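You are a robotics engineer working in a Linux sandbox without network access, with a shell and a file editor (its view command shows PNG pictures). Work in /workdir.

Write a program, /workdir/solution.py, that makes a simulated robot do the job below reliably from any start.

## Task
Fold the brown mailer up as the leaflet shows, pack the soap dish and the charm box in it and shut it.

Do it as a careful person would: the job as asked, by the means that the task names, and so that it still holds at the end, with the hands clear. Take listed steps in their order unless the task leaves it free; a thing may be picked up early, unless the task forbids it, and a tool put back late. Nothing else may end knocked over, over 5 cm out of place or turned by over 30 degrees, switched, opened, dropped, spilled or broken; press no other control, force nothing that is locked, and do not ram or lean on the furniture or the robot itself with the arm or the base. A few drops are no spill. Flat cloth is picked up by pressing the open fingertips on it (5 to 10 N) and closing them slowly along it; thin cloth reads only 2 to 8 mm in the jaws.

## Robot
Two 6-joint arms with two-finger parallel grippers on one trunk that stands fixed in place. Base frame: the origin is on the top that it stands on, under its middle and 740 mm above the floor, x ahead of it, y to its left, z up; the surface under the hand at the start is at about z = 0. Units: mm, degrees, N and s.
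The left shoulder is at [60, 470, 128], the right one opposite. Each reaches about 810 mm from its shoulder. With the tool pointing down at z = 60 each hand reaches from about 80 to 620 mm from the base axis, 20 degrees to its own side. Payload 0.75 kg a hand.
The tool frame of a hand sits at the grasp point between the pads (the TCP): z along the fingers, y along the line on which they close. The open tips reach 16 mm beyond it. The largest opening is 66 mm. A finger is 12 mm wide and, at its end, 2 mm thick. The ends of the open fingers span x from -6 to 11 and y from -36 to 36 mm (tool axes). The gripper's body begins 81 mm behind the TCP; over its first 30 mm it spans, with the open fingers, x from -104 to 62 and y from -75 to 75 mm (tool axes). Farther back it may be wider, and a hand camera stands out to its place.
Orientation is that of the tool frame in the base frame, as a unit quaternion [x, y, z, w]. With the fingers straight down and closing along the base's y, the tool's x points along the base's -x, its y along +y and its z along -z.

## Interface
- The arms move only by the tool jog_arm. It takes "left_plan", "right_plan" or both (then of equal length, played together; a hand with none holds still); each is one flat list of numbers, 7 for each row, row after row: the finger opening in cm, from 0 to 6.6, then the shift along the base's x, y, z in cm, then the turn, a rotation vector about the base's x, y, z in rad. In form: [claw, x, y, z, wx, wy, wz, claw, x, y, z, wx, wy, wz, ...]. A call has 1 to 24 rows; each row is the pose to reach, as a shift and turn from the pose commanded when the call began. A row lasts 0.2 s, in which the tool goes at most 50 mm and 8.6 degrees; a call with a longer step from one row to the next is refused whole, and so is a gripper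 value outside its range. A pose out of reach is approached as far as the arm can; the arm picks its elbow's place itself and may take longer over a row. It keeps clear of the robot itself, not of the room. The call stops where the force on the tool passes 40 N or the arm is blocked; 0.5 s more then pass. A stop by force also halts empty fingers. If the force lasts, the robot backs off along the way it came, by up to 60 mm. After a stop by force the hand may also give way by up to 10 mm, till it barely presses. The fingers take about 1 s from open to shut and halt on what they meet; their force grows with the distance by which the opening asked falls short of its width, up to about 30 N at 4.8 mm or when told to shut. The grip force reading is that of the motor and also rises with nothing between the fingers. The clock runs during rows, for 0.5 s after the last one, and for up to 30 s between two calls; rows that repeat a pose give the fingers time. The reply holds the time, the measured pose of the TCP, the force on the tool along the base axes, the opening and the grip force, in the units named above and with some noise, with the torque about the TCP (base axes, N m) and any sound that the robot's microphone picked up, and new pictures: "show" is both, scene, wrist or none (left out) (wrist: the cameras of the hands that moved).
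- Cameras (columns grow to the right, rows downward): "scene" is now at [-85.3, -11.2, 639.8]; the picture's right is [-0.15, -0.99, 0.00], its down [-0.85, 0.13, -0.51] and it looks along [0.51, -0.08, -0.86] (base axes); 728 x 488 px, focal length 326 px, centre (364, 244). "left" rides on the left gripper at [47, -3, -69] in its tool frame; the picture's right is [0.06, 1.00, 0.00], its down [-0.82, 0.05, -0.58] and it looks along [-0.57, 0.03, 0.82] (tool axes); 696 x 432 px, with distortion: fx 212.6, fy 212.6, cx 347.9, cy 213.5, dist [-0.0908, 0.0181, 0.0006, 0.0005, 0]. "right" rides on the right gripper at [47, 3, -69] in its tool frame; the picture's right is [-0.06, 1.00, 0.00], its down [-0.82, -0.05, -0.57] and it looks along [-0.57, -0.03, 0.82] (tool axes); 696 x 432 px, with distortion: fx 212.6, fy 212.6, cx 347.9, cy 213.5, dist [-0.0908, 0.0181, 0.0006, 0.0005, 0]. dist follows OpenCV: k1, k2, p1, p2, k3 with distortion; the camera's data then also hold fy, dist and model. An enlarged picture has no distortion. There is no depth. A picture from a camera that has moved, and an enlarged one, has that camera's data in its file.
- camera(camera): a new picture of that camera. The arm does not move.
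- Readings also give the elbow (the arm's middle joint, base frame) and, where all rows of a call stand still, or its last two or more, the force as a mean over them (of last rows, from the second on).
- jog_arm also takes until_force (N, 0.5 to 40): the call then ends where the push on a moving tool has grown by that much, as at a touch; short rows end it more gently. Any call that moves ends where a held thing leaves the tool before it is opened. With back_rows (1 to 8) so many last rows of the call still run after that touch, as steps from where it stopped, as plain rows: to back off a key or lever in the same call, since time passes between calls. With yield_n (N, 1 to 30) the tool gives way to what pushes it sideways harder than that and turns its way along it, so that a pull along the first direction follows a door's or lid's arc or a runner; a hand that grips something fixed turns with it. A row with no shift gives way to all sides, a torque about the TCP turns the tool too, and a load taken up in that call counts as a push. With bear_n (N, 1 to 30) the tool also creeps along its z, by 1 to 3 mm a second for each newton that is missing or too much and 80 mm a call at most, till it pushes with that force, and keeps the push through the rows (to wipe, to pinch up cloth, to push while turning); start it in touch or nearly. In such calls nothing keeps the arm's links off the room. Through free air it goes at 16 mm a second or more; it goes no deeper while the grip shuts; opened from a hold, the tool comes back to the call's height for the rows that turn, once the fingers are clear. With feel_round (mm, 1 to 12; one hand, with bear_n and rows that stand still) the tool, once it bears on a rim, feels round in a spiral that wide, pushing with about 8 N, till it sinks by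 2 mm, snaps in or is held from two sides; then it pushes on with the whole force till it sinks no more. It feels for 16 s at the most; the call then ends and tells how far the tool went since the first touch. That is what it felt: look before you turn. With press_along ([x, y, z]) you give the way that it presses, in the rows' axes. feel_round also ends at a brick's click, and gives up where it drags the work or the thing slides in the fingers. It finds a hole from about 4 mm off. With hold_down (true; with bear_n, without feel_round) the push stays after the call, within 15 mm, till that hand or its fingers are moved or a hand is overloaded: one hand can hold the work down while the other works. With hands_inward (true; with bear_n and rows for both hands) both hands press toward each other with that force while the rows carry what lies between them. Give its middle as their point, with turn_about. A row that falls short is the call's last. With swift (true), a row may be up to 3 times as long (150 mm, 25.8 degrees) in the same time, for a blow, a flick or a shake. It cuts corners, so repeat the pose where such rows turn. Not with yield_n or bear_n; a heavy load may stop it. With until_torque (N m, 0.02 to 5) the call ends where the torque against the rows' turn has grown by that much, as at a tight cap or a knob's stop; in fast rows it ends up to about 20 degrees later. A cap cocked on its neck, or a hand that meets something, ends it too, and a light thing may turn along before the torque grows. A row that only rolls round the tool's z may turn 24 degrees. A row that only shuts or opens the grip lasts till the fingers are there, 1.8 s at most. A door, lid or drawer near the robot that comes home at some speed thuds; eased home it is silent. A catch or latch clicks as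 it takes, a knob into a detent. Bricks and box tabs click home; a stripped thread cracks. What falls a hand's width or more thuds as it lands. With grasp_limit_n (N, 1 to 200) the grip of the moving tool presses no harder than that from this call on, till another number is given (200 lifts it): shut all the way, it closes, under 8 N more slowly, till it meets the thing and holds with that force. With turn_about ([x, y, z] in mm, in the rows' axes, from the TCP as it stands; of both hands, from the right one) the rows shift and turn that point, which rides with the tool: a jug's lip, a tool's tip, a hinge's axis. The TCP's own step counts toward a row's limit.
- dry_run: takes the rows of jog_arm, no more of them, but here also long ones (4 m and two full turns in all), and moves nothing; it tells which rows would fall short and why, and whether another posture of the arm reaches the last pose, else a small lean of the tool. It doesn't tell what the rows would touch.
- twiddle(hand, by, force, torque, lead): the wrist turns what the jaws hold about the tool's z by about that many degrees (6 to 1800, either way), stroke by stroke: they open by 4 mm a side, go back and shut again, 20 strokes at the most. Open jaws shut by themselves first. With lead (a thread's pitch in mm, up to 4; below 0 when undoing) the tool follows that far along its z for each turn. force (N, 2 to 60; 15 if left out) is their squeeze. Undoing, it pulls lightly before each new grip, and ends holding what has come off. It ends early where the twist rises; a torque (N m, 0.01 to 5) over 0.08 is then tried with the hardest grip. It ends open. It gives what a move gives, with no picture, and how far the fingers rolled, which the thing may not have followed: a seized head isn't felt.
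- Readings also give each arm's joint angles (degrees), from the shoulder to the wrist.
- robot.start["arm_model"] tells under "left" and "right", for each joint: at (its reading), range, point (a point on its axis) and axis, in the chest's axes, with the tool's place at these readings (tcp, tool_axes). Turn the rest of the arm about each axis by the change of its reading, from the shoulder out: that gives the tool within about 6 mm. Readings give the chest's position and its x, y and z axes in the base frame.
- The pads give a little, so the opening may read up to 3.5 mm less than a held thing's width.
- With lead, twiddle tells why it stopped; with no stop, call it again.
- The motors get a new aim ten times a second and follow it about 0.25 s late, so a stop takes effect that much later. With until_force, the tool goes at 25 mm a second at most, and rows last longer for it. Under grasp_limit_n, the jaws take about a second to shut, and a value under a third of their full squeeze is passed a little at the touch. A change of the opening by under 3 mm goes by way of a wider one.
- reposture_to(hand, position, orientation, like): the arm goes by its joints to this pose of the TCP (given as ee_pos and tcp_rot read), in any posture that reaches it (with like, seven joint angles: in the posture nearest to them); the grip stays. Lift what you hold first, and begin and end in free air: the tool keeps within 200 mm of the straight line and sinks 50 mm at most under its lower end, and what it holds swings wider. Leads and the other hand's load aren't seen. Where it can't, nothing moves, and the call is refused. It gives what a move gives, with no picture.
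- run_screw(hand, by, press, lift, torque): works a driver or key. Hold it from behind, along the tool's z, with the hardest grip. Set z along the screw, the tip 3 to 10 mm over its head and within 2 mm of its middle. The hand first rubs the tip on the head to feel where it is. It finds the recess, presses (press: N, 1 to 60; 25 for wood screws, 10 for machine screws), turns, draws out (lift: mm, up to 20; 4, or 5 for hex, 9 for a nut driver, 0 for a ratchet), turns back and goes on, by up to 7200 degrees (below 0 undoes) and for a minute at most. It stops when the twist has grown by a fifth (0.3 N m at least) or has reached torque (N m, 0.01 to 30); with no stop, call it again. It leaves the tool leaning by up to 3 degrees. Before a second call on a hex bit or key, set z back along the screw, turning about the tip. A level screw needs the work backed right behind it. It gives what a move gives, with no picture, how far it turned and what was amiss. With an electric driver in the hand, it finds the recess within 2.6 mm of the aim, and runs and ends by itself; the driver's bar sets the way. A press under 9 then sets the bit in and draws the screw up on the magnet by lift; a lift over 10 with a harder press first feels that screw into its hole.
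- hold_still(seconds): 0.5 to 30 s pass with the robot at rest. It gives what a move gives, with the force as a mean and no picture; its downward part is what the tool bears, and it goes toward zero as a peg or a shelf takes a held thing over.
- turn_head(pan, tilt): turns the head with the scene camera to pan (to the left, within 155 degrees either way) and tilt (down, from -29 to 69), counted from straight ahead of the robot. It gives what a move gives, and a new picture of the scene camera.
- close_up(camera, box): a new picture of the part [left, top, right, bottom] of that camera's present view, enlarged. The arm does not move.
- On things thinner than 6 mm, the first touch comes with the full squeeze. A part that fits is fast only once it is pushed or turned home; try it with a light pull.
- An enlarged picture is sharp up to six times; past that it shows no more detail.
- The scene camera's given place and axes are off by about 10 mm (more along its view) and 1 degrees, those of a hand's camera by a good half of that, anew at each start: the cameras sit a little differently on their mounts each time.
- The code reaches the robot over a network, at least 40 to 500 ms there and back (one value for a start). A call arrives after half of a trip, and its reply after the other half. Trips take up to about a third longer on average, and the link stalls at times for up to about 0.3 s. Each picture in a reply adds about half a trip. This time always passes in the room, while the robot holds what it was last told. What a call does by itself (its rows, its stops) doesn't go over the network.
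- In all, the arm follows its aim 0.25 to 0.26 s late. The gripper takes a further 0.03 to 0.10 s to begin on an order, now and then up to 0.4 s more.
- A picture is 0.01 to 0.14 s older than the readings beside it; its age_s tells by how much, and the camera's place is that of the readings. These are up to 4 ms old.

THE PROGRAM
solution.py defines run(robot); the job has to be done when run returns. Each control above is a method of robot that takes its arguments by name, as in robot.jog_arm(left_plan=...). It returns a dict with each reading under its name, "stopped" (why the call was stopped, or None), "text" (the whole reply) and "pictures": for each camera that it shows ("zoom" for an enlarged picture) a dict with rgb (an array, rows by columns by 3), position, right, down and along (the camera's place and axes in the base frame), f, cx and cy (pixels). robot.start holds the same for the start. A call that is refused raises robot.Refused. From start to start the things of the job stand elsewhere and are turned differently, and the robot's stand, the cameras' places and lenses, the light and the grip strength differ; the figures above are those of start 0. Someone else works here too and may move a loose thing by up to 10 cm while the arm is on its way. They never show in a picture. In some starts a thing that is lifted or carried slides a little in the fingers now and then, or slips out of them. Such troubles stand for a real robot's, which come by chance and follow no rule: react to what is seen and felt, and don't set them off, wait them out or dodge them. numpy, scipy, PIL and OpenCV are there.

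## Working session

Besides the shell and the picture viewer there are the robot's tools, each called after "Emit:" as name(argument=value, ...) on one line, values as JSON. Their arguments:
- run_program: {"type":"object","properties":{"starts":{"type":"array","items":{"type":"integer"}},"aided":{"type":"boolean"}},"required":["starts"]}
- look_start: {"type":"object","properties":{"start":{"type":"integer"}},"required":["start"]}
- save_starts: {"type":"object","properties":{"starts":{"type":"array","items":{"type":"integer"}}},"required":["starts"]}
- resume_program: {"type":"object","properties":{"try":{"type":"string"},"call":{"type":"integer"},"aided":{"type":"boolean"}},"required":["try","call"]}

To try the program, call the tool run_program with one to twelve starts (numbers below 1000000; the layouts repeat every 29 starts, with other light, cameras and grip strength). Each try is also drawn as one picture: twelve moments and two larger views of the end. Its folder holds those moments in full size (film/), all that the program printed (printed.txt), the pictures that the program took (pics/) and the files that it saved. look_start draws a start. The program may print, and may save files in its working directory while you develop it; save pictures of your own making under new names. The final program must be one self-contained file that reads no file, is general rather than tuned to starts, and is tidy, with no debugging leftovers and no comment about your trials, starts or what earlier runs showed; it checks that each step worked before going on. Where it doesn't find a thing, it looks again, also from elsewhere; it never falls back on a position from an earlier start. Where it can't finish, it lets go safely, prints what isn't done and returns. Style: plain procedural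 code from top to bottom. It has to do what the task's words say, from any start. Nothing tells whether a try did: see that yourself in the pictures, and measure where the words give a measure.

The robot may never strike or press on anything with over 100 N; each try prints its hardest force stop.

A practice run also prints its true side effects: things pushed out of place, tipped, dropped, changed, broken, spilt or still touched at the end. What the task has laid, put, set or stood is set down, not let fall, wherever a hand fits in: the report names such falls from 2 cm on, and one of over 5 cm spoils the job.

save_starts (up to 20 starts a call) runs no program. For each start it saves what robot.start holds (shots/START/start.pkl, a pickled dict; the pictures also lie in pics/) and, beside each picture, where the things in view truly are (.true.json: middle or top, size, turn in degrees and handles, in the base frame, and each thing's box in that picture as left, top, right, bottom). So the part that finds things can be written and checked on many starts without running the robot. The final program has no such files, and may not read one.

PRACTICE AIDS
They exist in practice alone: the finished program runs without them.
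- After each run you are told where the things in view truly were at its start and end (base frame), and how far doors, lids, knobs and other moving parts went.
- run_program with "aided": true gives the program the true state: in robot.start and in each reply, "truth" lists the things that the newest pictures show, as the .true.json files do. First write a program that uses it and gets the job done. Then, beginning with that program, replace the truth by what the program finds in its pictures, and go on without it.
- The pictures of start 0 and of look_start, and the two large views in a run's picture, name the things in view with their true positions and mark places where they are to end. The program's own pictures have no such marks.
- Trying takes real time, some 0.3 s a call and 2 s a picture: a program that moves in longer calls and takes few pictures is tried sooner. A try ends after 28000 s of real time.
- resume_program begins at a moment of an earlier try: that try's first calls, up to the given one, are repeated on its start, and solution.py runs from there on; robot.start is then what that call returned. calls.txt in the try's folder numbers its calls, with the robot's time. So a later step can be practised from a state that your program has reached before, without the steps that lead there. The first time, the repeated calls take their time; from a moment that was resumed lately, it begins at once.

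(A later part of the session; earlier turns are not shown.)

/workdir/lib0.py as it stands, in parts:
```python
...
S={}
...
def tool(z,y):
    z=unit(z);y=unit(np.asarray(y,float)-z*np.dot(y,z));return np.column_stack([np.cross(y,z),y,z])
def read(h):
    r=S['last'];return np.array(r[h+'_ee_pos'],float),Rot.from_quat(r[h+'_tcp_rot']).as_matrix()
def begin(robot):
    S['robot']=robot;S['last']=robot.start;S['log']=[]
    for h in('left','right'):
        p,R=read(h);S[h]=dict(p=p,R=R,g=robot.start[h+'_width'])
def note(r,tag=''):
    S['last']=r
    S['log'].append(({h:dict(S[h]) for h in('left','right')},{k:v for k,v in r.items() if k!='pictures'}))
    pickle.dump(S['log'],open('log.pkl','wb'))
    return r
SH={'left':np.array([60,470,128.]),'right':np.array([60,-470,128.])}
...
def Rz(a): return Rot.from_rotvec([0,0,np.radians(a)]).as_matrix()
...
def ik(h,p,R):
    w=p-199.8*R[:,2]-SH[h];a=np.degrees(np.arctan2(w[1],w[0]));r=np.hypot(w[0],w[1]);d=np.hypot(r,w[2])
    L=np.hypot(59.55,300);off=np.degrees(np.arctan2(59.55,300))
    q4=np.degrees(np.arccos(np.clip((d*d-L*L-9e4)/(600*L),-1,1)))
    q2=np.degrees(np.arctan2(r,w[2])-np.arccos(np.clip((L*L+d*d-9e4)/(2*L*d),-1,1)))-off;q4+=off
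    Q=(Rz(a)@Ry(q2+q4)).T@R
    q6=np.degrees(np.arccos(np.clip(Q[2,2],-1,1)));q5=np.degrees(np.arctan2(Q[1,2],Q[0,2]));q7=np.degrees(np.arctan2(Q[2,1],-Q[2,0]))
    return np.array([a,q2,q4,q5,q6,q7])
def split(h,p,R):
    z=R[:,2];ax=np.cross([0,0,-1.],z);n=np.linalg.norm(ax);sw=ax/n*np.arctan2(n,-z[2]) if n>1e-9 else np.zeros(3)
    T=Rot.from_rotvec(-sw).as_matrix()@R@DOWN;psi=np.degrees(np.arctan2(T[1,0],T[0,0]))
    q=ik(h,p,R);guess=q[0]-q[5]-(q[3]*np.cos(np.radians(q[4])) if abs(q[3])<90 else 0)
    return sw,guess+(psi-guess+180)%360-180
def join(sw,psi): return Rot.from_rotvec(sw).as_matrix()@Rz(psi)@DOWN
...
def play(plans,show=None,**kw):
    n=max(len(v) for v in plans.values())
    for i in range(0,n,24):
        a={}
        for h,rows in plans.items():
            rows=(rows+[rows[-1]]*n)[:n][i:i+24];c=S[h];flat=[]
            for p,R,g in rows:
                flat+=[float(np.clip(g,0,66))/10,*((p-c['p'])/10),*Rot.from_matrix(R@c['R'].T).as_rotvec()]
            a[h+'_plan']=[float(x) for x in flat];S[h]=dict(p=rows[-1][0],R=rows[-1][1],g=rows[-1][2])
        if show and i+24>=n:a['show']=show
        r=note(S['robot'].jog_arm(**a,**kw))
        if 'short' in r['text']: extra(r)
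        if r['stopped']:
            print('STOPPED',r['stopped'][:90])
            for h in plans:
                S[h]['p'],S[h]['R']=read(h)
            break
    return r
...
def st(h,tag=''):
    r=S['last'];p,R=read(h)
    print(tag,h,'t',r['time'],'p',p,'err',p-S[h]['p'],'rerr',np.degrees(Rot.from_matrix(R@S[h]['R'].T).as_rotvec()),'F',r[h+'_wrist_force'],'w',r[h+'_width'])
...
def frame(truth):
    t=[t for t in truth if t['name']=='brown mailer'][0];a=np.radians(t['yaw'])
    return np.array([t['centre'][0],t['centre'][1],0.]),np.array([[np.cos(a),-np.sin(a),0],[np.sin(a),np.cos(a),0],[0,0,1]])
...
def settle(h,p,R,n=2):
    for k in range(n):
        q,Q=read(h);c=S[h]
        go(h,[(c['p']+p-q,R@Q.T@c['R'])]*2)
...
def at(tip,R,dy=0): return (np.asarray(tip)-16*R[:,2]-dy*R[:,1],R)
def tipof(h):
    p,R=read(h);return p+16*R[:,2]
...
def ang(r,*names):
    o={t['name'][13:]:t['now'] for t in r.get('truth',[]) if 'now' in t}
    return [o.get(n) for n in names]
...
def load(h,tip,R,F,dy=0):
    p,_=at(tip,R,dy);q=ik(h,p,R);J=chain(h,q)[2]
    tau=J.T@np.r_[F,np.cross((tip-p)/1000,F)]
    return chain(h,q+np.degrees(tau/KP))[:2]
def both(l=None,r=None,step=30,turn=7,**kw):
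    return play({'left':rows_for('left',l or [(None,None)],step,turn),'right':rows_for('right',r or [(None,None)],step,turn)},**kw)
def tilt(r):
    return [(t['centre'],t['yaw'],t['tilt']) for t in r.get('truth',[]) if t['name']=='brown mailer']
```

```bash
cd /workdir && python3 - <<'E'
s=open('lib0.py').read()
s=s.replace("""    S['log'].append(({h:dict(S[h]) for h in('left','right')},{k:v for k,v in r.items() if k!='pictures'}))
    pickle.dump(S['log'],open('log.pkl','wb'))
""","")
s=s.replace("""def begin(robot):
    S['robot']=robot;S['last']=robot.start;S['log']=[]
    for h in('left','right'):
        p,R=read(h);S[h]=dict(p=p,R=R,g=robot.start[h+'_width'])
""","""class Wrap:
    def __init__(s,robot,n): s.r=robot;s.start=robot.start;s.Refused=robot.Refused;s.n=n;s.states={}
    def __getattr__(s,k):
        def f(**kw):
            s.states[s.n]=pickle.dumps({a:({x:y for x,y in b.items() if x!='pictures'} if a=='last' else b) for a,b in S.items() if a!='robot'})
            pickle.dump(s.states,open('states.pkl','wb'));s.n+=1
            return getattr(s.r,k)(**kw)
        return f
def begin(robot):
    if RESUME: S.update(pickle.loads(RESUME[1]))
    else:
        S['last']=robot.start
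        for h in('left','right'):
            p,R=read(h);S[h]=dict(p=p,R=R,g=robot.start[h+'_width'])
    S['robot']=Wrap(robot,RESUME[0] if RESUME else 0)
    return S['robot']
""")
s=s.replace("        a={}\n","        a={};new={}\n").replace("S[h]=dict(p=rows[-1][0],R=rows[-1][1],g=rows[-1][2])","new[h]=dict(p=rows[-1][0],R=rows[-1][1],g=rows[-1][2])").replace("r=note(S['robot'].jog_arm(**a,**kw))","r=note(S['robot'].jog_arm(**a,**kw));S.update(new)")
open('lib0.py','w').write(s)
E
cat > mk.py <<'E'
import sys,pickle,glob
res=None
if len(sys.argv)>1:
    d=glob.glob(f'runs/{int(sys.argv[1]):03d}_*')[0];n=int(sys.argv[2]);res=(n,pickle.load(open(d+'/states.pkl','rb'))[n])
open('solution.py','w').write(f'RESUME={res!r}\n'+open('lib0.py').read()+open('e.py').read())
E
cat > e.py <<'E'
def run(robot):
    robot=begin(robot)
    c0,M=frame(robot.start['truth'])
    W=lambda x,y,z:c0+M@[x,y,z]
    Rr=M@tool([.6,-.3,-1],[1,0,0])
    L=lambda h:M.T@(tipof(h)+33*read(h)[1][:,1]-c0)
    Rl=M@tool([0,np.tan(np.radians(35)),-1],[0,-1,0])
    hold=W(15,22,-2)
    both([(*at(W(25,-135,60),Rl,33),66),at(W(25,-128,20),Rl,33)],[(*at(hold+[0,0,60],Rr),0),at(hold+[0,0,15],Rr)])
    both([at(W(25,-126,-5),Rl,33)],[at(hold,Rr),load('right',hold,Rr,[0,0,-14])],step=5);st('right');st('left')
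    def mv(th,N,T,dz=0,step=5,**k):
        a=np.radians(th);u=M@[0,-np.cos(a),np.sin(a)];t=M@[0,np.sin(a),np.cos(a)];F=-N*u+T*t
        r=both([load('left',W(25,-56.5,dz)+59.5*u,Rl,F,33)],[load('right',hold,Rr,np.array([0,0,-14])-F*[.6,.6,0])],step=step,show='scene')
        print('  ',th,L('left'),M.T@r['left_wrist_force'],M.T@r['right_wrist_force'],ang(r,'front wall'),tilt(r))
    mv(0,6,0,-4)
    for th in(20,40,60):mv(th,6,2)
    def to(*pts,step=8):
        return both([at(W(25,y,z),Rl,33) for y,z in pts],step=step,show='scene')
    p=L('left');r=to((-100,p[2]+10),(-135,p[2]));print('  rest',ang(r,'front wall'))
    if ang(r,'front wall')[0]<3: return
    r=to((-135,5),(-110,2),(-95,15),(-50,42),(-15,42))
    for y,z in((-10,20),(-10,10),(-10,0),(-10,-10),(-10,-20)):
        r=to((y,z));print('  push',y,z,L('left'),M.T@r['left_wrist_force'],ang(r,'front wall','left front ear','right front ear','left outer wall'),tilt(r))
    r=to((-15,40),(-50,45),(-95,40));print('  rest',ang(r,'front wall','left front ear','right front ear','left outer wall'))
    for y,z in((-80,45),(-100,35),(-110,15),(-108,0)):
        r=to((-95,80),(-35,80),(-35,45),(-60,48),(y,z));print('  back',y,z,L('left'),M.T@r['left_wrist_force'],ang(r,'front wall'),tilt(r))
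        r=to((-70,48),(-35,48),(-35,80));print('  rest',ang(r,'front wall'))
    robot.camera(camera='scene')
E
python3 mk.py
```

```text
(no output)
```

Emit:
run_program(starts=[7], aided=true)

```text
start 7: the program ran to its end; ended at 81 s after 28 calls; force stops 0; side effects: mailer is still touched; picture: runs/021_start7/film.png
truly, at the start (base frame, mm): brown mailer middle [118.0, -41.0, 2.0], turned 92.0 degrees; soap dish middle [221.0, 286.0, 9.0], turned -80.0 degrees; brown mailer inside top [114.0, -41.0, 3.0], turned 92.0 degrees; charm box middle [30.0, -337.0, 9.0], turned -8.0 degrees; brown mailer right front ear middle [199.0, 71.0, 2.0], turned to -0.0 degrees (shut 90.0, open 0.0); brown mailer front wall middle [204.0, -39.0, 2.0], turned to 0.0 degrees (shut 90.0, open 0.0); brown mailer left front ear middle [206.0, -149.0, 2.0], turned to -0.0 degrees (shut 90.0, open 0.0); brown mailer right outer wall middle [115.0, 77.0, 2.0], turned to -0.0 degrees (shut 90.0, open 0.0); brown mailer right wall top middle [114.0, 109.0, 2.0], turned to 0.0 degrees (shut 90.0, open 0.0); brown mailer right inner wall middle [113.0, 142.0, 2.0], turned to 0.0 degrees (shut 90.0, open 0.0); brown mailer left inner wall middle [124.0, -224.0, 2.0], turned to 0.0 degrees (shut 90.0, open 0.0); brown mailer left outer wall middle [122.0, -159.0, 2.0], turned to -0.0 degrees (shut 90.0, open 0.0); brown mailer left wall top middle [123.0, -192.0, 2.0], turned to 0.0 degrees (shut 90.0, open 0.0); brown mailer right back ear middle [30.0, 66.0, 2.0], turned to 0.0 degrees (shut 90.0, open 0.0); brown mailer back wall middle [32.0, -44.0, 2.0], turned to -0.0 degrees (shut 90.0, open 0.0); brown mailer left back ear middle [37.0, -154.0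, 2.0], turned to 0.0 degrees (shut 90.0, open 0.0)
truly, at the end (base frame, mm): brown mailer middle [123.0, -41.0, 2.0], turned 91.0 degrees; soap dish middle [221.0, 286.0, 9.0], turned -80.0 degrees; brown mailer inside top [119.0, -41.0, 3.0], turned 91.0 degrees; charm box middle [30.0, -337.0, 9.0], turned -8.0 degrees; brown mailer back wall middle [37.0, -43.0, 2.0], turned to 0.2 degrees (shut 90.0, open 0.0); brown mailer right back ear middle [36.0, 67.0, 2.0], turned to 0.2 degrees (shut 90.0, open 0.0); brown mailer right outer wall middle [121.0, 77.0, 2.0], turned to 0.8 degrees (shut 90.0, open 0.0); brown mailer front wall middle [203.0, -39.0, 19.0], turned to 36.6 degrees (shut 90.0, open 0.0); brown mailer left back ear middle [41.0, -153.0, 2.0], turned to 0.1 degrees (shut 90.0, open 0.0); brown mailer lid middle [-47.0, -45.0, 2.0], turned to -0.1 degrees (shut 90.0, open 0.0); brown mailer left outer wall middle [126.0, -159.0, 2.0], turned to 0.6 degrees (shut 90.0, open 0.0); brown mailer right front ear middle [201.0, 70.0, 17.0], turned to -3.6 degrees (shut 90.0, open 0.0); brown mailer right wall top middle [120.0, 110.0, 2.0], turned to -0.0 degrees (shut 90.0, open 0.0); brown mailer right lid wing middle [-50.0, 54.0, 2.0], turned to 0.1 degrees (shut 90.0, open 0.0); brown mailer left wall top middle [126.0, -192.0, 2.0], turned to -0.0 degrees (shut 90.0, open 0.0); brown mailer left front ear middle [206.0, -149.0, 17.0], turned to -3.6 degrees (shut 90.0, open 0.0)
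truly, parts that move: brown mailer right front ear turns from 90 (shut) to 0 (open) degrees: -0 at the start, -78.8 to -0 on the way, -3.6 at the end; brown mailer front wall turns from 90 (shut) to 0 (open) degrees: 0 at the start, 0 to 161.5 on the way, 36.6 at the end; brown mailer left front ear turns from 90 (shut) to 0 (open) degrees: -0 at the start, -78.8 to -0 on the way, -3.6 at the end; brown mailer right outer wall turns from 90 (shut) to 0 (open) degrees: -0 at the start, -0 to 0.9 on the way, 0.8 at the end; brown mailer right wall top turns from 90 (shut) to 0 (open) degrees: 0 at the start, 0 to 0 on the way, -0 at the end; brown mailer right inner wall turns from 90 (shut) to 0 (open) degrees: 0 at the start, 0 to 0 on the way, -0 at the end; brown mailer left inner wall turns from 90 (shut) to 0 (open) degrees: 0 at the start, 0 to 0 on the way, 0 at the end; brown mailer left outer wall turns from 90 (shut) to 0 (open) degrees: -0 at the start, -0 to 0.6 on the way, 0.6 at the end
 right t 7.0 p [ 93.2 -34.5  18.8] err [-0.5 12.3 23.4] rerr [ 3.8 -0.6 -0.1] F [0.9, 5.4, 17.6] w 0.0
 left t 7.0 p [227.3 -10.2  33.9] err [2.1 2.  6.9] rerr [-0.2  1.5  0.9] F [0.0, -1.2, 0.9] w 66.2
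   0 [  29.1 -115.1   -2.4] [ -4.2 -12.2   3.8] [ 3.7  6.7 18.7] [-0.0] [([118.0, -40.0, 2.0], 92.0, 0)]
   20 [  32.5 -113.1   10.1] [ -1.8 -11.9  -1.4] [ 0.9  7.2 18.3] [10.6] [([118.0, -40.0, 2.0], 92.0, 0)]
   40 [  32.6 -107.7   28.1] [ -1.7 -12.2  -0.2] [ 3.2  6.3 17.3] [25.3] [([117.0, -40.0, 3.0], 92.0, 1)]
   60 [ 32.3 -90.5  45.3] [ -0.5 -10.8   3.9] [ 2.9  6.  17.1] [52.5] [([117.0, -40.0, 2.0], 92.0, 0)]
  rest [22.8]
  push -10 20 [ 30.7 -21.9  29.7] [ 2.7 -3.5 10. ] [138.9, -6.8, -6.8, 0.1] [([118.0, -40.0, 2.0], 92.0, 0)]
  push -10 10 [ 30.8 -19.8  27.2] [ 7.8 -2.3 14.5] [143.1, -17.0, -17.0, 0.1] [([118.0, -40.0, 2.0], 92.0, 0)]
  push -10 0 [ 28.2 -19.6  22.8] [ 8.1 -3.1 19.4] [147.2, -27.9, -27.9, 0.1] [([118.0, -40.0, 2.0], 92.0, 0)]
  push -10 -10 [ 28.1 -16.7  17.7] [10.7 -0.6 21.6] [155.1, -54.7, -54.7, 0.1] [([118.0, -40.0, 2.0], 92.0, 0)]
  push -10 -20 [ 27.8 -15.1  12.9] [14.  -2.9 29.2] [161.5, -78.8, -78.8, 0.1] [([118.0, -40.0, 2.0], 92.0, 0)]
  rest [90.5, -39.5, -39.5, 0.1]
  back -80 45 [ 29.1 -61.7  53.2] [9.4 6.2 7. ] [72.0] [([119.0, -40.0, 3.0], 92.0, 2)]
  rest [90.5]
  back -100 35 [ 28.9 -91.4  38.4] [5.4 1.8 0.3] [47.4] [([123.0, -41.0, 2.0], 91.0, 0)]
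  rest [72.7]
  back -110 15 [ 28.3 -98.8  18.4] [3.9 3.6 1.2] [24.7] [([123.0, -41.0, 2.0], 91.0, 0)]
  rest [55.4]
  back -108 0 [  29.1 -100.7    5.4] [3.6 1.5 1.6] [6.8] [([123.0, -41.0, 2.0], 91.0, 0)]
  rest [36.6]
```

```bash
cd /workdir && cat runs/021_start7/calls.txt | head -12 && cat > e.py <<'E'
def run(robot):
    robot=begin(robot)
    c0,M=np.array([118,-41,0.]),Rz(92)
    W=lambda x,y,z:c0+M@[x,y,z]
    L=lambda h:M.T@(tipof(h)+33*read(h)[1][:,1]-c0)
    Rl=M@tool([0,np.tan(np.radians(35)),-1],[0,-1,0])
    def to(*pts,step=10):
        return both([at(W(25,y,z),Rl,33) for y,z in pts],step=step,show='scene')
    r=to((-135,5),(-110,2),(-95,15))
    def push(pts,wait):
        r=to(*pts);a=ang(r,'front wall','left front ear');f=M.T@r['left_wrist_force']
        if wait: robot.hold_still(seconds=wait);a+=ang(robot.camera(camera='scene'),'front wall','left front ear')
        r=to((-50,45),(-100,35));print(pts,wait,a,f,'rest',ang(r,'front wall','left front ear'))
    A=[(-50,42),(-15,40)]
    push(A,0);push(A,0);push(A,0);push(A,5);push(A,20)
    A=[(-50,42),(-15,40),(-10,22)]
    push(A,0);push(A,10)
    A=[(-50,42),(-15,40),(-10,10)]
    push(A,0);push(A,10)
    A=[(-50,42),(-15,40),(-10,0)]
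    push(A,0);push(A,10)
E
python3 mk.py 21 7
```

```text
1 4.6 s jog_arm
2 7.0 s jog_arm
3 9.9 s jog_arm
4 11.7 s jog_arm
5 13.3 s jog_arm
6 14.8 s jog_arm
7 17.8 s jog_arm
8 23.4 s jog_arm
9 24.3 s jog_arm
10 25.7 s jog_arm
11 26.9 s jog_arm
12 28.1 s jog_arm
```

Emit:
resume_program(try="021_start7", call=7, aided=true)

```text
start 7: the program ran to its end; ended at 150 s after 33 calls; force stops 0; side effects: mailer is still touched; picture: runs/022_start7/film.png
truly, at the start (base frame, mm): brown mailer middle [118.0, -41.0, 2.0], turned 92.0 degrees; soap dish middle [221.0, 286.0, 9.0], turned -80.0 degrees; brown mailer inside top [114.0, -41.0, 3.0], turned 92.0 degrees; charm box middle [30.0, -337.0, 9.0], turned -8.0 degrees; brown mailer right front ear middle [199.0, 71.0, 2.0], turned to -0.0 degrees (shut 90.0, open 0.0); brown mailer front wall middle [204.0, -39.0, 2.0], turned to 0.0 degrees (shut 90.0, open 0.0); brown mailer left front ear middle [206.0, -149.0, 2.0], turned to -0.0 degrees (shut 90.0, open 0.0); brown mailer right outer wall middle [115.0, 77.0, 2.0], turned to -0.0 degrees (shut 90.0, open 0.0); brown mailer right wall top middle [114.0, 109.0, 2.0], turned to 0.0 degrees (shut 90.0, open 0.0); brown mailer right inner wall middle [113.0, 142.0, 2.0], turned to 0.0 degrees (shut 90.0, open 0.0); brown mailer left inner wall middle [124.0, -224.0, 2.0], turned to 0.0 degrees (shut 90.0, open 0.0); brown mailer left outer wall middle [122.0, -159.0, 2.0], turned to -0.0 degrees (shut 90.0, open 0.0); brown mailer left wall top middle [123.0, -192.0, 2.0], turned to 0.0 degrees (shut 90.0, open 0.0); brown mailer right back ear middle [30.0, 66.0, 2.0], turned to 0.0 degrees (shut 90.0, open 0.0); brown mailer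 back wall middle [32.0, -44.0, 2.0], turned to -0.0 degrees (shut 90.0, open 0.0); brown mailer left back ear middle [37.0, -154.0, 2.0], turned to 0.0 degrees (shut 90.0, open 0.0)
truly, at the end (base frame, mm): brown mailer middle [119.0, -40.0, 2.0], turned 92.0 degrees; soap dish middle [221.0, 286.0, 9.0], turned -80.0 degrees; brown mailer inside top [115.0, -40.0, 3.0], turned 92.0 degrees; charm box middle [30.0, -337.0, 9.0], turned -8.0 degrees; brown mailer back wall middle [33.0, -43.0, 2.0], turned to 0.1 degrees (shut 90.0, open 0.0); brown mailer front wall middle [173.0, -38.0, 31.0], turned to 95.5 degrees (shut 90.0, open 0.0); brown mailer right front ear middle [186.0, 66.0, 31.0], turned to -42.0 degrees (shut 90.0, open 0.0); brown mailer right back ear middle [31.0, 67.0, 2.0], turned to 0.1 degrees (shut 90.0, open 0.0); brown mailer right outer wall middle [115.0, 78.0, 2.0], turned to 0.1 degrees (shut 90.0, open 0.0); brown mailer left back ear middle [39.0, -153.0, 2.0], turned to 0.0 degrees (shut 90.0, open 0.0); brown mailer lid middle [-51.0, -46.0, 2.0], turned to -0.1 degrees (shut 90.0, open 0.0); brown mailer left outer wall middle [124.0, -158.0, 2.0], turned to 0.1 degrees (shut 90.0, open 0.0); brown mailer left front ear middle [193.0, -141.0, 31.0], turned to -42.0 degrees (shut 90.0, open 0.0); brown mailer right wall top middle [114.0, 111.0, 2.0], turned to -0.0 degrees (shut 90.0, open 0.0); brown mailer right lid wing middle [-55.0, 53.0, 2.0], turned to -0.0 degrees (shut 90.0, open 0.0); brown mailer left wall top middle [125.0, -191.0, 2.0], turned to -0.0 degrees (shut 90.0, open 0.0)
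truly, parts that move: brown mailer right front ear turns from 90 (shut) to 0 (open) degrees: -0 at the start, -74.5 to -0 on the way, -42 at the end; brown mailer front wall turns from 90 (shut) to 0 (open) degrees: 0 at the start, 0 to 159.8 on the way, 95.5 at the end; brown mailer left front ear turns from 90 (shut) to 0 (open) degrees: -0 at the start, -74.5 to -0 on the way, -42 at the end; brown mailer right outer wall turns from 90 (shut) to 0 (open) degrees: -0 at the start, -0 to 0.4 on the way, 0.1 at the end; brown mailer right wall top turns from 90 (shut) to 0 (open) degrees: 0 at the start, 0 to 0 on the way, -0 at the end; brown mailer right inner wall turns from 90 (shut) to 0 (open) degrees: 0 at the start, 0 to 0 on the way, -0 at the end; brown mailer left inner wall turns from 90 (shut) to 0 (open) degrees: 0 at the start, 0 to 0 on the way, 0 at the end; brown mailer left outer wall turns from 90 (shut) to 0 (open) degrees: -0 at the start, -0 to 0.2 on the way, 0.1 at the end
[(-50, 42), (-15, 40)] 0 [126.4, -0.0] [-2.9 -4.4 -0.4] rest [64.2, -0.0]
[(-50, 42), (-15, 40)] 0 [127.4, -0.0] [-3.5 -4.3  0. ] rest [67.9, -0.0]
[(-50, 42), (-15, 40)] 0 [128.4, -0.0] [-3.1 -5.2  0.2] rest [70.5, -0.0]
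[(-50, 42), (-15, 40)] 5 [129.6, -0.0, 130.0, -0.0] [-3.9 -3.8 -0.1] rest [76.4, -0.0]
[(-50, 42), (-15, 40)] 20 [130.7, -0.0, 131.1, -0.0] [-3.  -3.9 -0.1] rest [77.8, -0.0]
[(-50, 42), (-15, 40), (-10, 22)] 0 [137.8, -4.9] [ 1.7 -4.   7.4] rest [79.5, -1.0]
[(-50, 42), (-15, 40), (-10, 22)] 10 [138.7, -6.3, 140.7, -12.2] [ 1.5 -3.8 10. ] rest [83.7, -1.1]
[(-50, 42), (-15, 40), (-10, 10)] 0 [142.5, -14.2] [ 5.5 -2.8 13.7] rest [84.3, -5.1]
[(-50, 42), (-15, 40), (-10, 10)] 10 [143.9, -18.7, 147.1, -28.4] [ 6.3 -3.5 13.8] rest [87.7, -13.3]
[(-50, 42), (-15, 40), (-10, 0)] 0 [148.6, -31.7] [ 9.7 -1.7 20. ] rest [88.7, -20.9]
[(-50, 42), (-15, 40), (-10, 0)] 10 [151.8, -44.3, 159.8, -74.5] [ 9.7 -0.6 18.1] rest [95.5, -42.0]
```

```bash
cd /workdir && cat rect0.py
```

```text
import json,numpy as np,cv2
from scipy.spatial.transform import Rotation as Ro
def load(f):
    c=json.load(open(f+'.json'));c['rgb']=cv2.imread(f+'.png');return c
def proj(c,P):
    d=P-np.array(c['position']);z=d@np.array(c['along'])
    return np.stack([c['cx']+c['f']*(d@np.array(c['right']))/z,c['cy']+c['f']*(d@np.array(c['down']))/z],-1)
def back(c,px,z=3):
    px=np.array(px,float);d=np.array(c['along'])+((px[:,0]-c['cx'])/c['f'])[:,None]*np.array(c['right'])+((px[:,1]-c['cy'])/c['f'])[:,None]*np.array(c['down'])
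    p=np.array(c['position']);return p+d*((z-p[2])/d[:,2])[:,None]
a=np.radians(-97);R=np.array([[np.cos(a),-np.sin(a),0],[np.sin(a),np.cos(a),0],[0,0,1]]);c0=np.array([99,-143,0])
S=3
xs=np.arange(-230,230,1/S);ys=np.arange(290,-130,-1/S)
X,Y=np.meshgrid(xs,ys);P=np.stack([X,Y,0*X+3],-1)@R.T+c0
out=np.zeros(X.shape+(3,),np.uint8)
for n in ['008','010','011','012']:
    c=load(f'runs/001_start0/pics/{n}_zoom');uv=proj(c,P).astype(np.float32)
    im=cv2.remap(c['rgb'],uv[...,0],uv[...,1],cv2.INTER_CUBIC)
    m=(uv[...,0]>2)&(uv[...,0]<725)&(uv[...,1]>2)&(uv[...,1]<485)
    out[m]=im[m]
cv2.imwrite('v/rect0.png',out)
```

View /workdir/v/rect0.png

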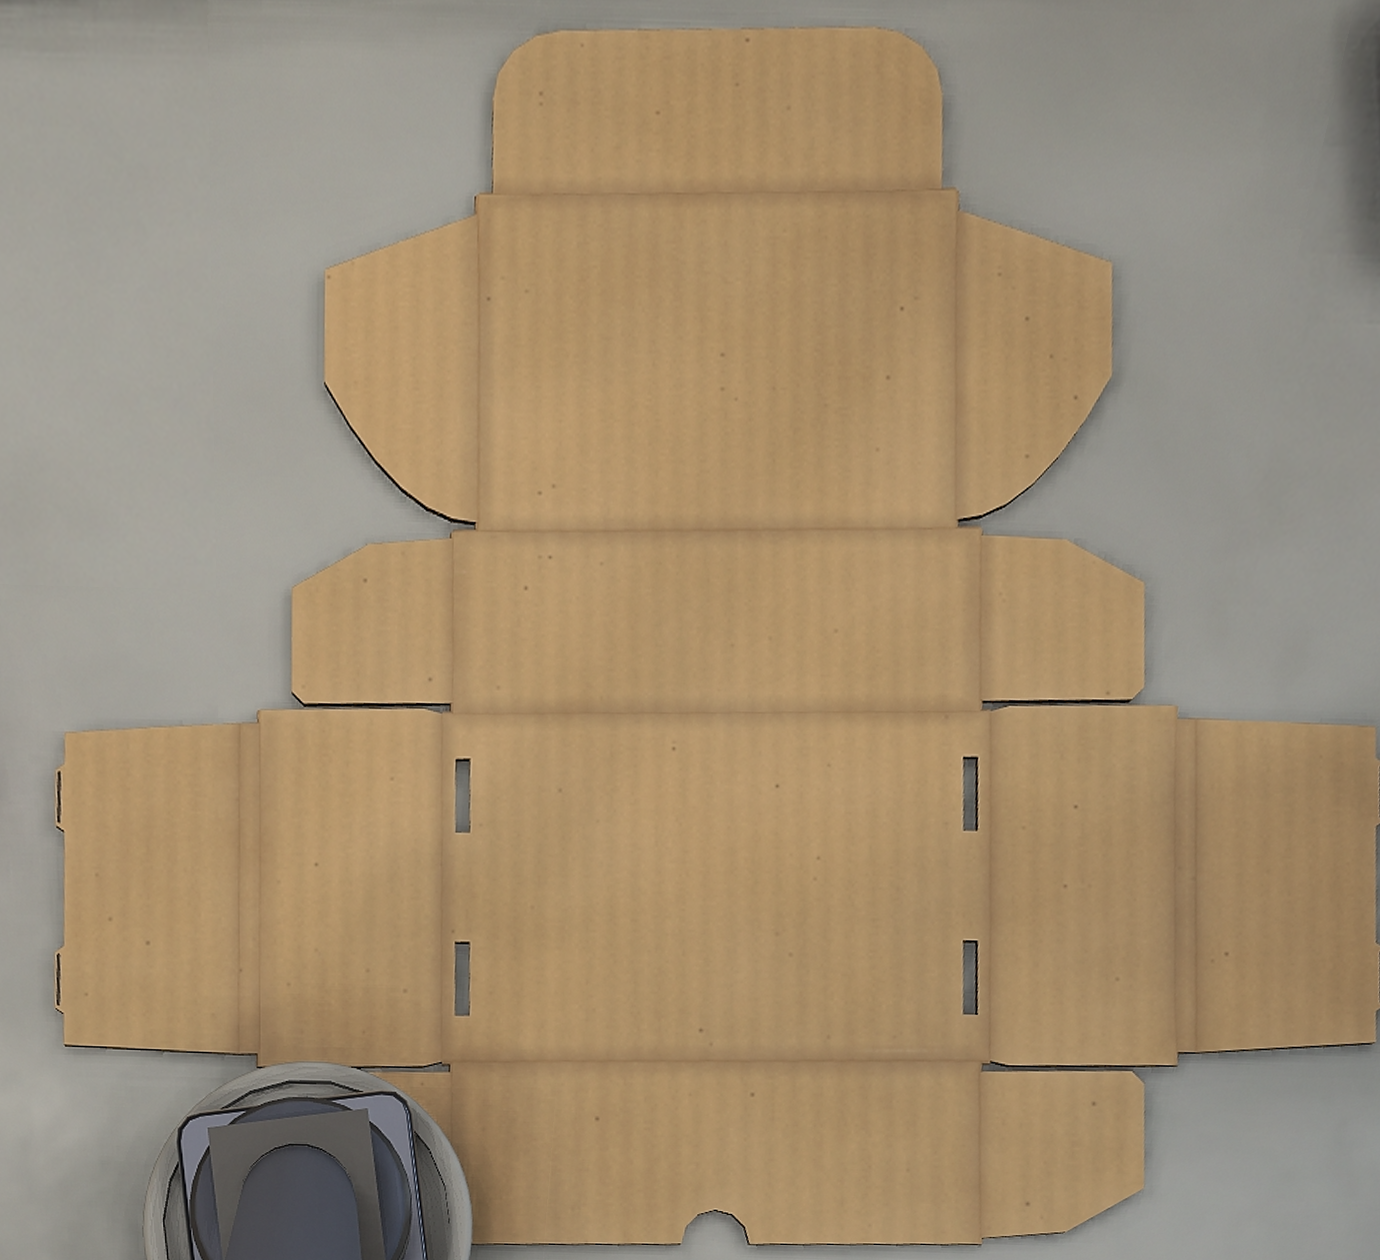

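```bash
cd /workdir && cat >> lib0.py <<'E'
def A(r=None):
    r=r or S['robot'].camera(camera='scene');o={t['name'][13:]:t['now'] for t in r.get('truth',[]) if 'now' in t}
    return ' '.join(''.join(w[0] for w in k.split())+('g' if 'wing' in k else '')+'=%.0f'%v for k,v in sorted(o.items()) if abs(v)>1.5)+' '+str(tilt(r))
def lean(M,ax,ay,y):
    return M@tool([-np.tan(np.radians(ax)),-np.tan(np.radians(ay)),-1],y)
E
cat > e.py <<'E'
def run(robot):
    robot=begin(robot)
    c0,M=frame(robot.start['truth'])
    W=lambda x,y,z:c0+M@[x,y,z]
    Rr=lean(M,-42,-10,[0,1,0])
    L=lambda h:M.T@(tipof(h)-33*read(h)[1][:,1]-c0)
    RL=lambda al:lean(M,22,al,[0,-1,0])
    print(ik('left',W(100,120,0),RL(25)),ik('right',W(0,0,0),Rr))
    hold=W(35,-20,-2)
    both([(*at(W(112,123,80),RL(25),-33),66),at(W(112,123,20),RL(25),-33)],[(*at(hold+[0,0,60],Rr),0),at(hold+[0,0,15],Rr)])
    print(L('left'));settle('left',*at(W(110,122,10),RL(25),-33),1);print(L('left'))
    both([at(W(108,120,-6),RL(25),-33)],[at(hold,Rr),load('right',hold,Rr,[0,0,-14])],step=5);print(L('left'))
    def mv(th,N,T,dz=0,step=5,**k):
        a=np.radians(th);u=M@[0,np.cos(a),np.sin(a)];t=M@[0,-np.sin(a),np.cos(a)];F=-N*u+T*t+M@[-.25*N*max(0,np.cos(a)),0,0]
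        al=np.interp(th,[0,30,90,140],[25,25,-20,-20])
        r=both([load('left',W(96,56.5,dz)+56*u,RL(al),F,-33)],[load('right',hold,Rr,np.array([0,0,-14])-F*[.6,.6,0])],step=step,show='scene')
        print('  ',th,L('left'),M.T@r['left_wrist_force'],M.T@r['right_wrist_force'],A(r))
    mv(0,7,0,-4)
    for th in(20,40,60,80,100,115,130):mv(th,7,2)
E
python3 mk.py
```

```text
(no output)
```

Emit:
run_program(starts=[28], aided=true)

```text
start 28: the program ran to its end; ended at 21 s after 11 calls; force stops 0; side effects: mailer is still touched; picture: runs/023_start28/film.png
truly, at the start (base frame, mm): brown mailer middle [178.0, -16.0, 2.0], turned 91.0 degrees; soap dish middle [198.0, 345.0, 9.0], turned 22.0 degrees; brown mailer inside top [174.0, -16.0, 3.0], turned 91.0 degrees; charm box middle [119.0, -292.0, 9.0], turned -164.0 degrees; brown mailer left front ear middle [264.0, -124.0, 2.0], turned to -0.0 degrees (shut 90.0, open 0.0); brown mailer right front ear middle [261.0, 95.0, 2.0], turned to -0.0 degrees (shut 90.0, open 0.0); brown mailer left inner wall middle [181.0, -199.0, 2.0], turned to 0.0 degrees (shut 90.0, open 0.0); brown mailer right wall top middle [176.0, 135.0, 2.0], turned to 0.0 degrees (shut 90.0, open 0.0); brown mailer right inner wall middle [175.0, 167.0, 2.0], turned to 0.0 degrees (shut 90.0, open 0.0); brown mailer left wall top middle [180.0, -167.0, 2.0], turned to 0.0 degrees (shut 90.0, open 0.0); brown mailer right outer wall middle [176.0, 102.0, 2.0], turned to -0.0 degrees (shut 90.0, open 0.0); brown mailer left outer wall middle [180.0, -134.0, 2.0], turned to -0.0 degrees (shut 90.0, open 0.0); brown mailer front wall middle [264.0, -15.0, 2.0], turned to 0.0 degrees (shut 90.0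, open 0.0); brown mailer right back ear middle [92.0, 93.0, 2.0], turned to 0.0 degrees (shut 90.0, open 0.0); brown mailer left back ear middle [95.0, -127.0, 2.0], turned to 0.0 degrees (shut 90.0, open 0.0); brown mailer back wall middle [92.0, -17.0, 2.0], turned to -0.0 degrees (shut 90.0, open 0.0)
truly, at the end (base frame, mm): brown mailer middle [177.0, -19.0, 2.0], turned 92.0 degrees; soap dish middle [198.0, 345.0, 9.0], turned 22.0 degrees; brown mailer inside top [173.0, -19.0, 3.0], turned 92.0 degrees; charm box middle [119.0, -292.0, 9.0], turned -164.0 degrees; brown mailer right outer wall middle [174.0, 99.0, 2.0], turned to 0.3 degrees (shut 90.0, open 0.0); brown mailer right wall top middle [173.0, 132.0, 2.0], turned to -0.0 degrees (shut 90.0, open 0.0); brown mailer front wall middle [262.0, -17.0, 2.0], turned to 0.2 degrees (shut 90.0, open 0.0); brown mailer right inner wall middle [172.0, 164.0, 2.0], turned to -0.0 degrees (shut 90.0, open 0.0); brown mailer right back ear middle [89.0, 89.0, 2.0], turned to 0.2 degrees (shut 90.0, open 0.0); brown mailer right front ear middle [258.0, 93.0, 2.0], turned to 0.2 degrees (shut 90.0, open 0.0); brown mailer back wall middle [91.0, -21.0, 2.0], turned to 0.0 degrees (shut 90.0, open 0.0); brown mailer left outer wall middle [180.0, -137.0, 2.0], turned to 0.0 degrees (shut 90.0, open 0.0); brown mailer left front ear middle [264.0, -126.0, 2.0], turned to 0.0 degrees (shut 90.0, open 0.0); brown mailer right lid wing middle [3.0, 75.0, 2.0], turned to -0.0 degrees (shut 90.0, open 0.0); brown mailer left back ear middle [95.0, -131.0, 2.0], turned to 0.0 degrees (shut 90.0, open 0.0); brown mailer left wall top middle [181.0, -170.0, 2.0], turned to -0.0 degrees (shut 90.0, open 0.0)
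truly, parts that move: brown mailer left front ear turns from 90 (shut) to 0 (open) degrees: -0 at the start, -0 to -0 on the way, 0 at the end; brown mailer right front ear turns from 90 (shut) to 0 (open) degrees: -0 at the start, -0 to 0.2 on the way, 0.2 at the end; brown mailer left inner wall turns from 90 (shut) to 0 (open) degrees: 0 at the start, 0 to 0 on the way, 0 at the end; brown mailer right wall top turns from 90 (shut) to 0 (open) degrees: 0 at the start, 0 to 0 on the way, -0 at the end; brown mailer right inner wall turns from 90 (shut) to 0 (open) degrees: 0 at the start, 0 to 0 on the way, -0 at the end; brown mailer left wall top turns from 90 (shut) to 0 (open) degrees: 0 at the start, 0 to 0 on the way, -0 at the end; brown mailer right outer wall turns from 90 (shut) to 0 (open) degrees: -0 at the start, -0 to 0.3 on the way, 0.3 at the end; brown mailer left outer wall turns from 90 (shut) to 0 (open) degrees: -0 at the start, -0 to 0.1 on the way, 0 at the end
[-104.7   15.9  124.3   51.8   37.2  -61.9] [  65.6   22.2  119.7   86.1   23.8 -106.2]
[114.2 122.7  25.6]
[113.2 121.7   8.7]
[107.6 122.3   5.8]
   0 [101.2  98.3   3.5] [4.2 5.4 7.5] [-1.5 -6.8 16.7]  [([178.0, -18.0, 2.0], 92.0, 0)]
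   20 [107.9  80.8  15.2] [-0.3  0.5 -0.6] [-1.4 -6.3 16.9]  [([176.0, -18.0, 2.0], 92.0, 0)]
   40 [108.6  74.6  29.5] [-0.9 -0.1 -0.9] [-0.9 -6.2 17.9]  [([176.0, -18.0, 2.0], 92.0, 0)]
   60 [108.9  67.9  39. ] [ 0.4  1.1 -0.7] [-0.1 -6.5 16.5]  [([175.0, -18.0, 2.0], 92.0, 0)]
   80 [105.5  57.7  51.3] [0.4 0.8 0.6] [-2.2 -2.7 18.3]  [([175.0, -18.0, 2.0], 92.0, 0)]
   100 [106.1  47.2  50. ] [2.3 1.5 0.1] [ 1.3 -0.2 18.3]  [([175.0, -18.0, 2.0], 92.0, 0)]
   115 [105.8  42.5  46.1] [1.1 1.6 0.6] [-6.6  2.7 20.3]  [([175.0, -18.0, 2.0], 92.0, 0)]
   130 [106.   36.3  44.1] [15.1  3.6  8.3] [-7.8  4.3 17.9]  [([177.0, -19.0, 2.0], 92.0, 0)]
```

```bash
cd /workdir && cat > a_motion.py <<'E'
import numpy as np
import cv2
from scipy.spatial.transform import Rotation

HANDS = ('left', 'right')
SHOULDER = {'left': np.array([60., 470., 128.]), 'right': np.array([60., -470., 128.])}
STIFFNESS = np.array([43., 265., 227., 78., 37., 10.4])    # of the joints, N m/rad
DOWN = np.diag([-1., 1., -1.])
TIP = 16.                                                  # from the TCP to the fingertips
S = {}                                                     # all that the program knows


class Trouble(Exception):
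    """A step could not be done."""


# ---------------------------------------------------------------- arm model

def turn(x=0., y=0., z=0.):
    """Rotation matrix of a rotation vector in degrees."""
    return Rotation.from_rotvec(np.radians([x, y, z])).as_matrix()


def wrap(angle):
    return (angle + 180.) % 360. - 180.


def inverse(hand, p, R):
    """Joint angles that put the TCP at p, R."""
    w = p - 199.8 * R[:, 2] - SHOULDER[hand]
    r, d, upper = np.hypot(w[0], w[1]), np.linalg.norm(w), np.hypot(59.55, 300.)
    crank = np.arctan2(59.55, 300.)
    elbow = np.arccos(np.clip((d * d - upper ** 2 - 9e4) / (600. * upper), -1, 1)) + crank
    lift = np.arctan2(r, w[2]) - np.arccos(np.clip((upper ** 2 + d * d - 9e4) / (2 * upper * d), -1, 1)) - crank
    q = np.degrees([np.arctan2(w[1], w[0]), lift, elbow])
    Q = (turn(z=q[0]) @ turn(y=q[1] + q[2])).T @ R
    wrist = [np.arctan2(Q[1, 2], Q[0, 2]), np.arccos(np.clip(Q[2, 2], -1, 1)), np.arctan2(Q[2, 1], -Q[2, 0])]
    return np.r_[q, np.degrees(wrist)]


def forward(hand, q):
    """Place and axes of the TCP, and the Jacobian there (m, rad)."""
    waist = turn(z=q[0])
    upper = waist @ turn(y=q[1])
    fore = upper @ turn(y=q[2])
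    rolled = fore @ turn(z=q[3])
    R = rolled @ turn(y=q[4]) @ turn(z=q[5])
    shoulder = SHOULDER[hand]
    elbow = shoulder + upper @ [59.55, 0., 300.]
    wrist = elbow + 300. * fore[:, 2]
    p = wrist + 199.8 * R[:, 2]
    axes = np.array([waist[:, 2], waist[:, 1], waist[:, 1], fore[:, 2], rolled[:, 1], R[:, 2]])
    points = np.array([shoulder, shoulder, elbow, wrist, wrist, wrist])
    return p, R, np.vstack([np.cross(axes, p - points).T / 1000., axes.T])


def reading(hand):
    r = S['last']
    return np.array(r[hand + '_ee_pos'], float), Rotation.from_quat(r[hand + '_tcp_rot']).as_matrix()


def axes_of(aim):
    """Tool axes of an aim: rolled about the vertical, then swung away from it."""
    return turn(*aim['swing']) @ turn(z=aim['roll']) @ DOWN


def lever(aim):
    """From the TCP to the fingertip that the aim is about."""
    return axes_of(aim) @ [0., aim['finger'] * aim['grip'] / 2, TIP]


def resync(hand):
    """Take the measured pose as both the aim and the last command."""
    p, R = reading(hand)
    axis = np.cross([0., 0., -1.], R[:, 2])
    swing = np.degrees(axis / max(np.linalg.norm(axis), 1e-9) * np.arccos(np.clip(-R[2, 2], -1, 1)))
    flat = turn(*-swing) @ R @ DOWN
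    q = inverse(hand, p, R)
    guess = q[0] - q[5] - q[3] * np.cos(np.radians(q[4]))
    roll = guess + wrap(np.degrees(np.arctan2(flat[1, 0], flat[0, 0])) - guess)
    arm = S.setdefault(hand, dict(bias=np.zeros(6), band=np.array([.4, .5, .5, .3, .3, .4])))
    grip = arm['aim']['grip'] if 'aim' in arm else min(66., S['last'][hand + '_width'])
    arm.update(aim=dict(at=p + TIP * R[:, 2], swing=swing, roll=roll, grip=grip, finger=0, push=np.zeros(3)),
               q=q, way=np.zeros(6), sent=forward(hand, q - arm['bias'])[:2])


def command(hand, aim):
    """The pose to command so that the soft, sticky joints come to the aim and push as asked."""
    arm, r = S[hand], lever(aim)
    q = inverse(hand, aim['at'] - r, axes_of(aim))
    arm['way'] = np.clip(arm['way'] + wrap(q - arm['q']) / .15, -1, 1)
    arm['q'] = q
    torque = forward(hand, q)[2].T @ np.r_[aim['push'], np.cross(r / 1000., aim['push'])]
    return forward(hand, q - arm['bias'] + arm['band'] * arm['way'] + np.degrees(torque / STIFFNESS))[:2]


def send(rows):
    """Play rows of (place, axes, opening) for both hands. False if a call was stopped."""
    for first in range(0, len(rows['left']), 24):
        plans = {}
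        for hand in HANDS:
            p0, R0 = S[hand]['sent']
            plans[hand + '_plan'] = [float(v) for p, R, grip in rows[hand][first:first + 24] for v in
                                     (grip / 10, *(p - p0) / 10, *Rotation.from_matrix(R @ R0.T).as_rotvec())]
        S['last'] = S['robot'].jog_arm(**plans)
        if S['last']['stopped'] or 'short' in S['last']['text']:
            extra(S['last'])
            for hand in HANDS:
                resync(hand)
            return False
        for hand in HANDS:
            S[hand]['sent'] = rows[hand][first:first + 24][-1][:2]
    return True


def move(paths, step=30., wait=0):
    """Move along lists of aims, one list a hand, played side by side. step is in mm a row."""
    rows = {hand: [] for hand in HANDS}
    for k in range(max(len(path) for path in paths.values())):
        legs, count = {}, 1
        for hand in HANDS:
            old = dict(S[hand]['aim'])
            new = {**old, **(paths[hand][k] if k < len(paths.get(hand, ())) else {})}
            shift = lever({**old, 'finger': new['finger']}) - lever(old)
            old.update(at=old['at'] + shift, finger=new['finger'])
            if k >= len(paths.get(hand, ())) or 'at' not in paths[hand][k]:
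                new['at'] = old['at']
            angle = np.linalg.norm(new['swing'] - old['swing']) + abs(new['roll'] - old['roll'])
            count = max(count, np.linalg.norm(new['at'] - old['at']) / step, angle / 6.,
                        np.linalg.norm(new['push'] - old['push']) / 3., abs(new['grip'] - old['grip']) / 12.)
            legs[hand] = old, new
        count = int(np.ceil(count))
        for hand, (old, new) in legs.items():
            for i in range(1, count + 1):
                aim = {key: old[key] + (new[key] - old[key]) * i / count for key in new}
                rows[hand].append((*command(hand, aim), aim['grip']))
            S[hand]['aim'] = new
    for hand in HANDS:
        rows[hand] += rows[hand][-1:] * wait
    return send(rows)


def feel_joints():
    """Rock all joints to and fro in free air to learn their sag and the width of their friction."""
    errors = {hand: [] for hand in HANDS}
    for way in (-1, 1, -1, 1):
        aims = {hand: S[hand]['q'] + way * np.array([1., 1., -1., 1., -1., 1.]) * 1.1 for hand in HANDS}
        send({hand: [(*forward(hand, aims[hand])[:2], S[hand]['aim']['grip'])] * 2 for hand in HANDS})
        for hand in HANDS:
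            errors[hand].append(wrap(inverse(hand, *reading(hand)) - aims[hand]))
    for hand in HANDS:
        e = np.array(errors[hand])
        S[hand]['bias'] = (e[2] + (e[1] + e[3]) / 2) / 2
        S[hand]['band'] = np.abs(e[2] - (e[1] + e[3]) / 2) / 2
        S[hand]['way'] = np.array([1., 1., -1., 1., -1., 1.])
        S[hand]['q'] = inverse(hand, *reading(hand))


# ---------------------------------------------------------------- aims in the mailer's frame

def side(hand):
    """+1 for the hand on the mailer's +x side, -1 for the other."""
    return 1 if (turn(z=S['yaw'])[1, 0] > 0) == (hand == 'left') else -1


def side_axes(hand):
    """Columns: outward to this hand's side, toward the lid, up."""
    return turn(z=S['yaw']) * [side(hand), 1, 1]


def aim(hand, at=None, lean=None, mount=None, grip=None, finger=None, push=None):
    """An aim in the hand's side axes, from the middle of the mailer's floor.

    lean: degrees that the hand leans outward and toward the lid. mount: the way that the tool's -x points,
    0 inward, 90 to the lid, -90 to the front. finger: +1 or -1 to aim with the finger that lies toward the lid
    or the front at mount 0 (inward or outward at mount -90), 0 for the middle. push: the force to exert.
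    """
    M, out = side_axes(hand), {}
    handed = side(hand)
    if at is not None:
        out['at'] = S['centre'] + M @ at
    if lean is not None:
        out['swing'] = np.cross([0., 0., 1.], M @ [lean[0], lean[1], 0.])
    if mount is not None:
        natural = -90. if hand == 'left' else 90.
        out['roll'] = natural + wrap(S['yaw'] + 90. + 90. * handed - natural) - handed * mount
    if grip is not None:
        out['grip'] = float(grip)
    if finger is not None:
        out['finger'] = -handed * finger
    if push is not None:
        out['push'] = M @ push
    return out


def fingertip(hand):
    """Where the readings put the aimed fingertip, in the hand's side axes."""
    p, R = reading(hand)
    offset = [0., S[hand]['aim']['finger'] * S['last'][hand + '_width'] / 2, TIP]
    return side_axes(hand).T @ (p + R @ offset - S['centre'])


def force(hand):
    return side_axes(hand).T @ S['last'][hand + '_wrist_force']
E
cat > dev.py <<'E'
import pickle
np.set_printoptions(precision=1,suppress=True,linewidth=200)
class Wrap:
    def __init__(s,robot,n): s.r=robot;s.start=robot.start;s.Refused=robot.Refused;s.n=n;s.states={}
    def __getattr__(s,k):
        def f(**kw):
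            s.n+=1
            return getattr(s.r,k)(**kw)
        return f
def mark(tag=''):
    w=S['robot'];w.states[w.n]=pickle.dumps({a:({x:y for x,y in b.items() if x!='pictures'} if a=='last' else b) for a,b in S.items() if a!='robot'})
    pickle.dump(w.states,open('states.pkl','wb'));print('MARK',w.n,tag,'t',S['last']['time'])
def begin(robot):
    if RESUME: S.update(pickle.loads(RESUME[1]))
    else:
        S['last']=robot.start
        for h in HANDS: resync(h)
        if 'truth' in robot.start: locate(robot.start)
    S['robot']=Wrap(robot,RESUME[0] if RESUME else 0)
    return S['robot']
def locate(r=None):
    r=r or S['robot'].camera(camera='scene')
    for t in r['truth']:
        if t['name']=='brown mailer': S['centre']=np.array([*t['centre'][:2],0.]);S['yaw']=t['yaw']
    return r
def extra(r):
    print('   |',' | '.join(l for l in r['text'].split('\n') if not l.startswith(('left_','right_','time','chest','head','truth','left j','right j','stops so')))[:400])
def A(r=None):
    r=r or S['robot'].camera(camera='scene');o={t['name'][13:]:t['now'] for t in r.get('truth',[]) if 'now' in t}
    m=[(*map(int,t['centre']),t['yaw'],t['tilt']) for t in r.get('truth',[]) if t['name']=='brown mailer']
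    return ' '.join(''.join(w[0] for w in k.split())+('g' if 'wing' in k else '')+'=%.0f'%v for k,v in sorted(o.items()) if abs(v)>1.5)+' '+str(m)
def st(tag='',look=True):
    print(' ',tag,*[f"{h[0]}{fingertip(h)} F{force(h)}" for h in HANDS],A() if look else '')
def err(h):
    a=S[h]['aim'];p,R=reading(h)
    return side_axes(h).T@(p+R@[0,a['finger']*a['grip']/2,TIP]-a['at'])
E
cat > mk.py <<'E'
import sys,pickle,glob
res=None
if len(sys.argv)>1:
    d=glob.glob(f'runs/{int(sys.argv[1]):03d}_*')[0];n=int(sys.argv[2]);res=(n,pickle.load(open(d+'/states.pkl','rb'))[n])
open('solution.py','w').write(f'RESUME={res!r}\n'+''.join(open(f).read()+'\n\n' for f in sorted(glob.glob('[a-d]_*.py'))+['dev.py','e.py']))
E
cat > e.py <<'E'
def run(robot):
    robot=begin(robot)
    move({h:[aim(h,(130,0,120),(20,0),0,66,0)] for h in HANDS})
    feel_joints()
    np.set_printoptions(precision=2)
    for h in HANDS: print(h,S[h]['bias'],S[h]['band'])
    np.set_printoptions(precision=1)
    rng=np.random.default_rng(1)
    for k in range(7):
        P={h:np.array([rng.uniform(110,200),rng.uniform(-90,60),rng.uniform(40,90)]) for h in HANDS}
        move({h:[aim(h,P[h],(rng.uniform(10,40),rng.uniform(-25,20)),rng.choice([0,-90]),66,-1)] for h in HANDS})
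        e=[err(h) for h in HANDS]
        move({h:[aim(h,P[h]+rng.normal(size=3)*4)] for h in HANDS},step=4)
        e+=[err(h) for h in HANDS]
        move({h:[aim(h,P[h]-[0,0,15])] for h in HANDS},step=4)
        print(*e,*[err(h) for h in HANDS])
E
python3 mk.py
```

```text
(no output)
```

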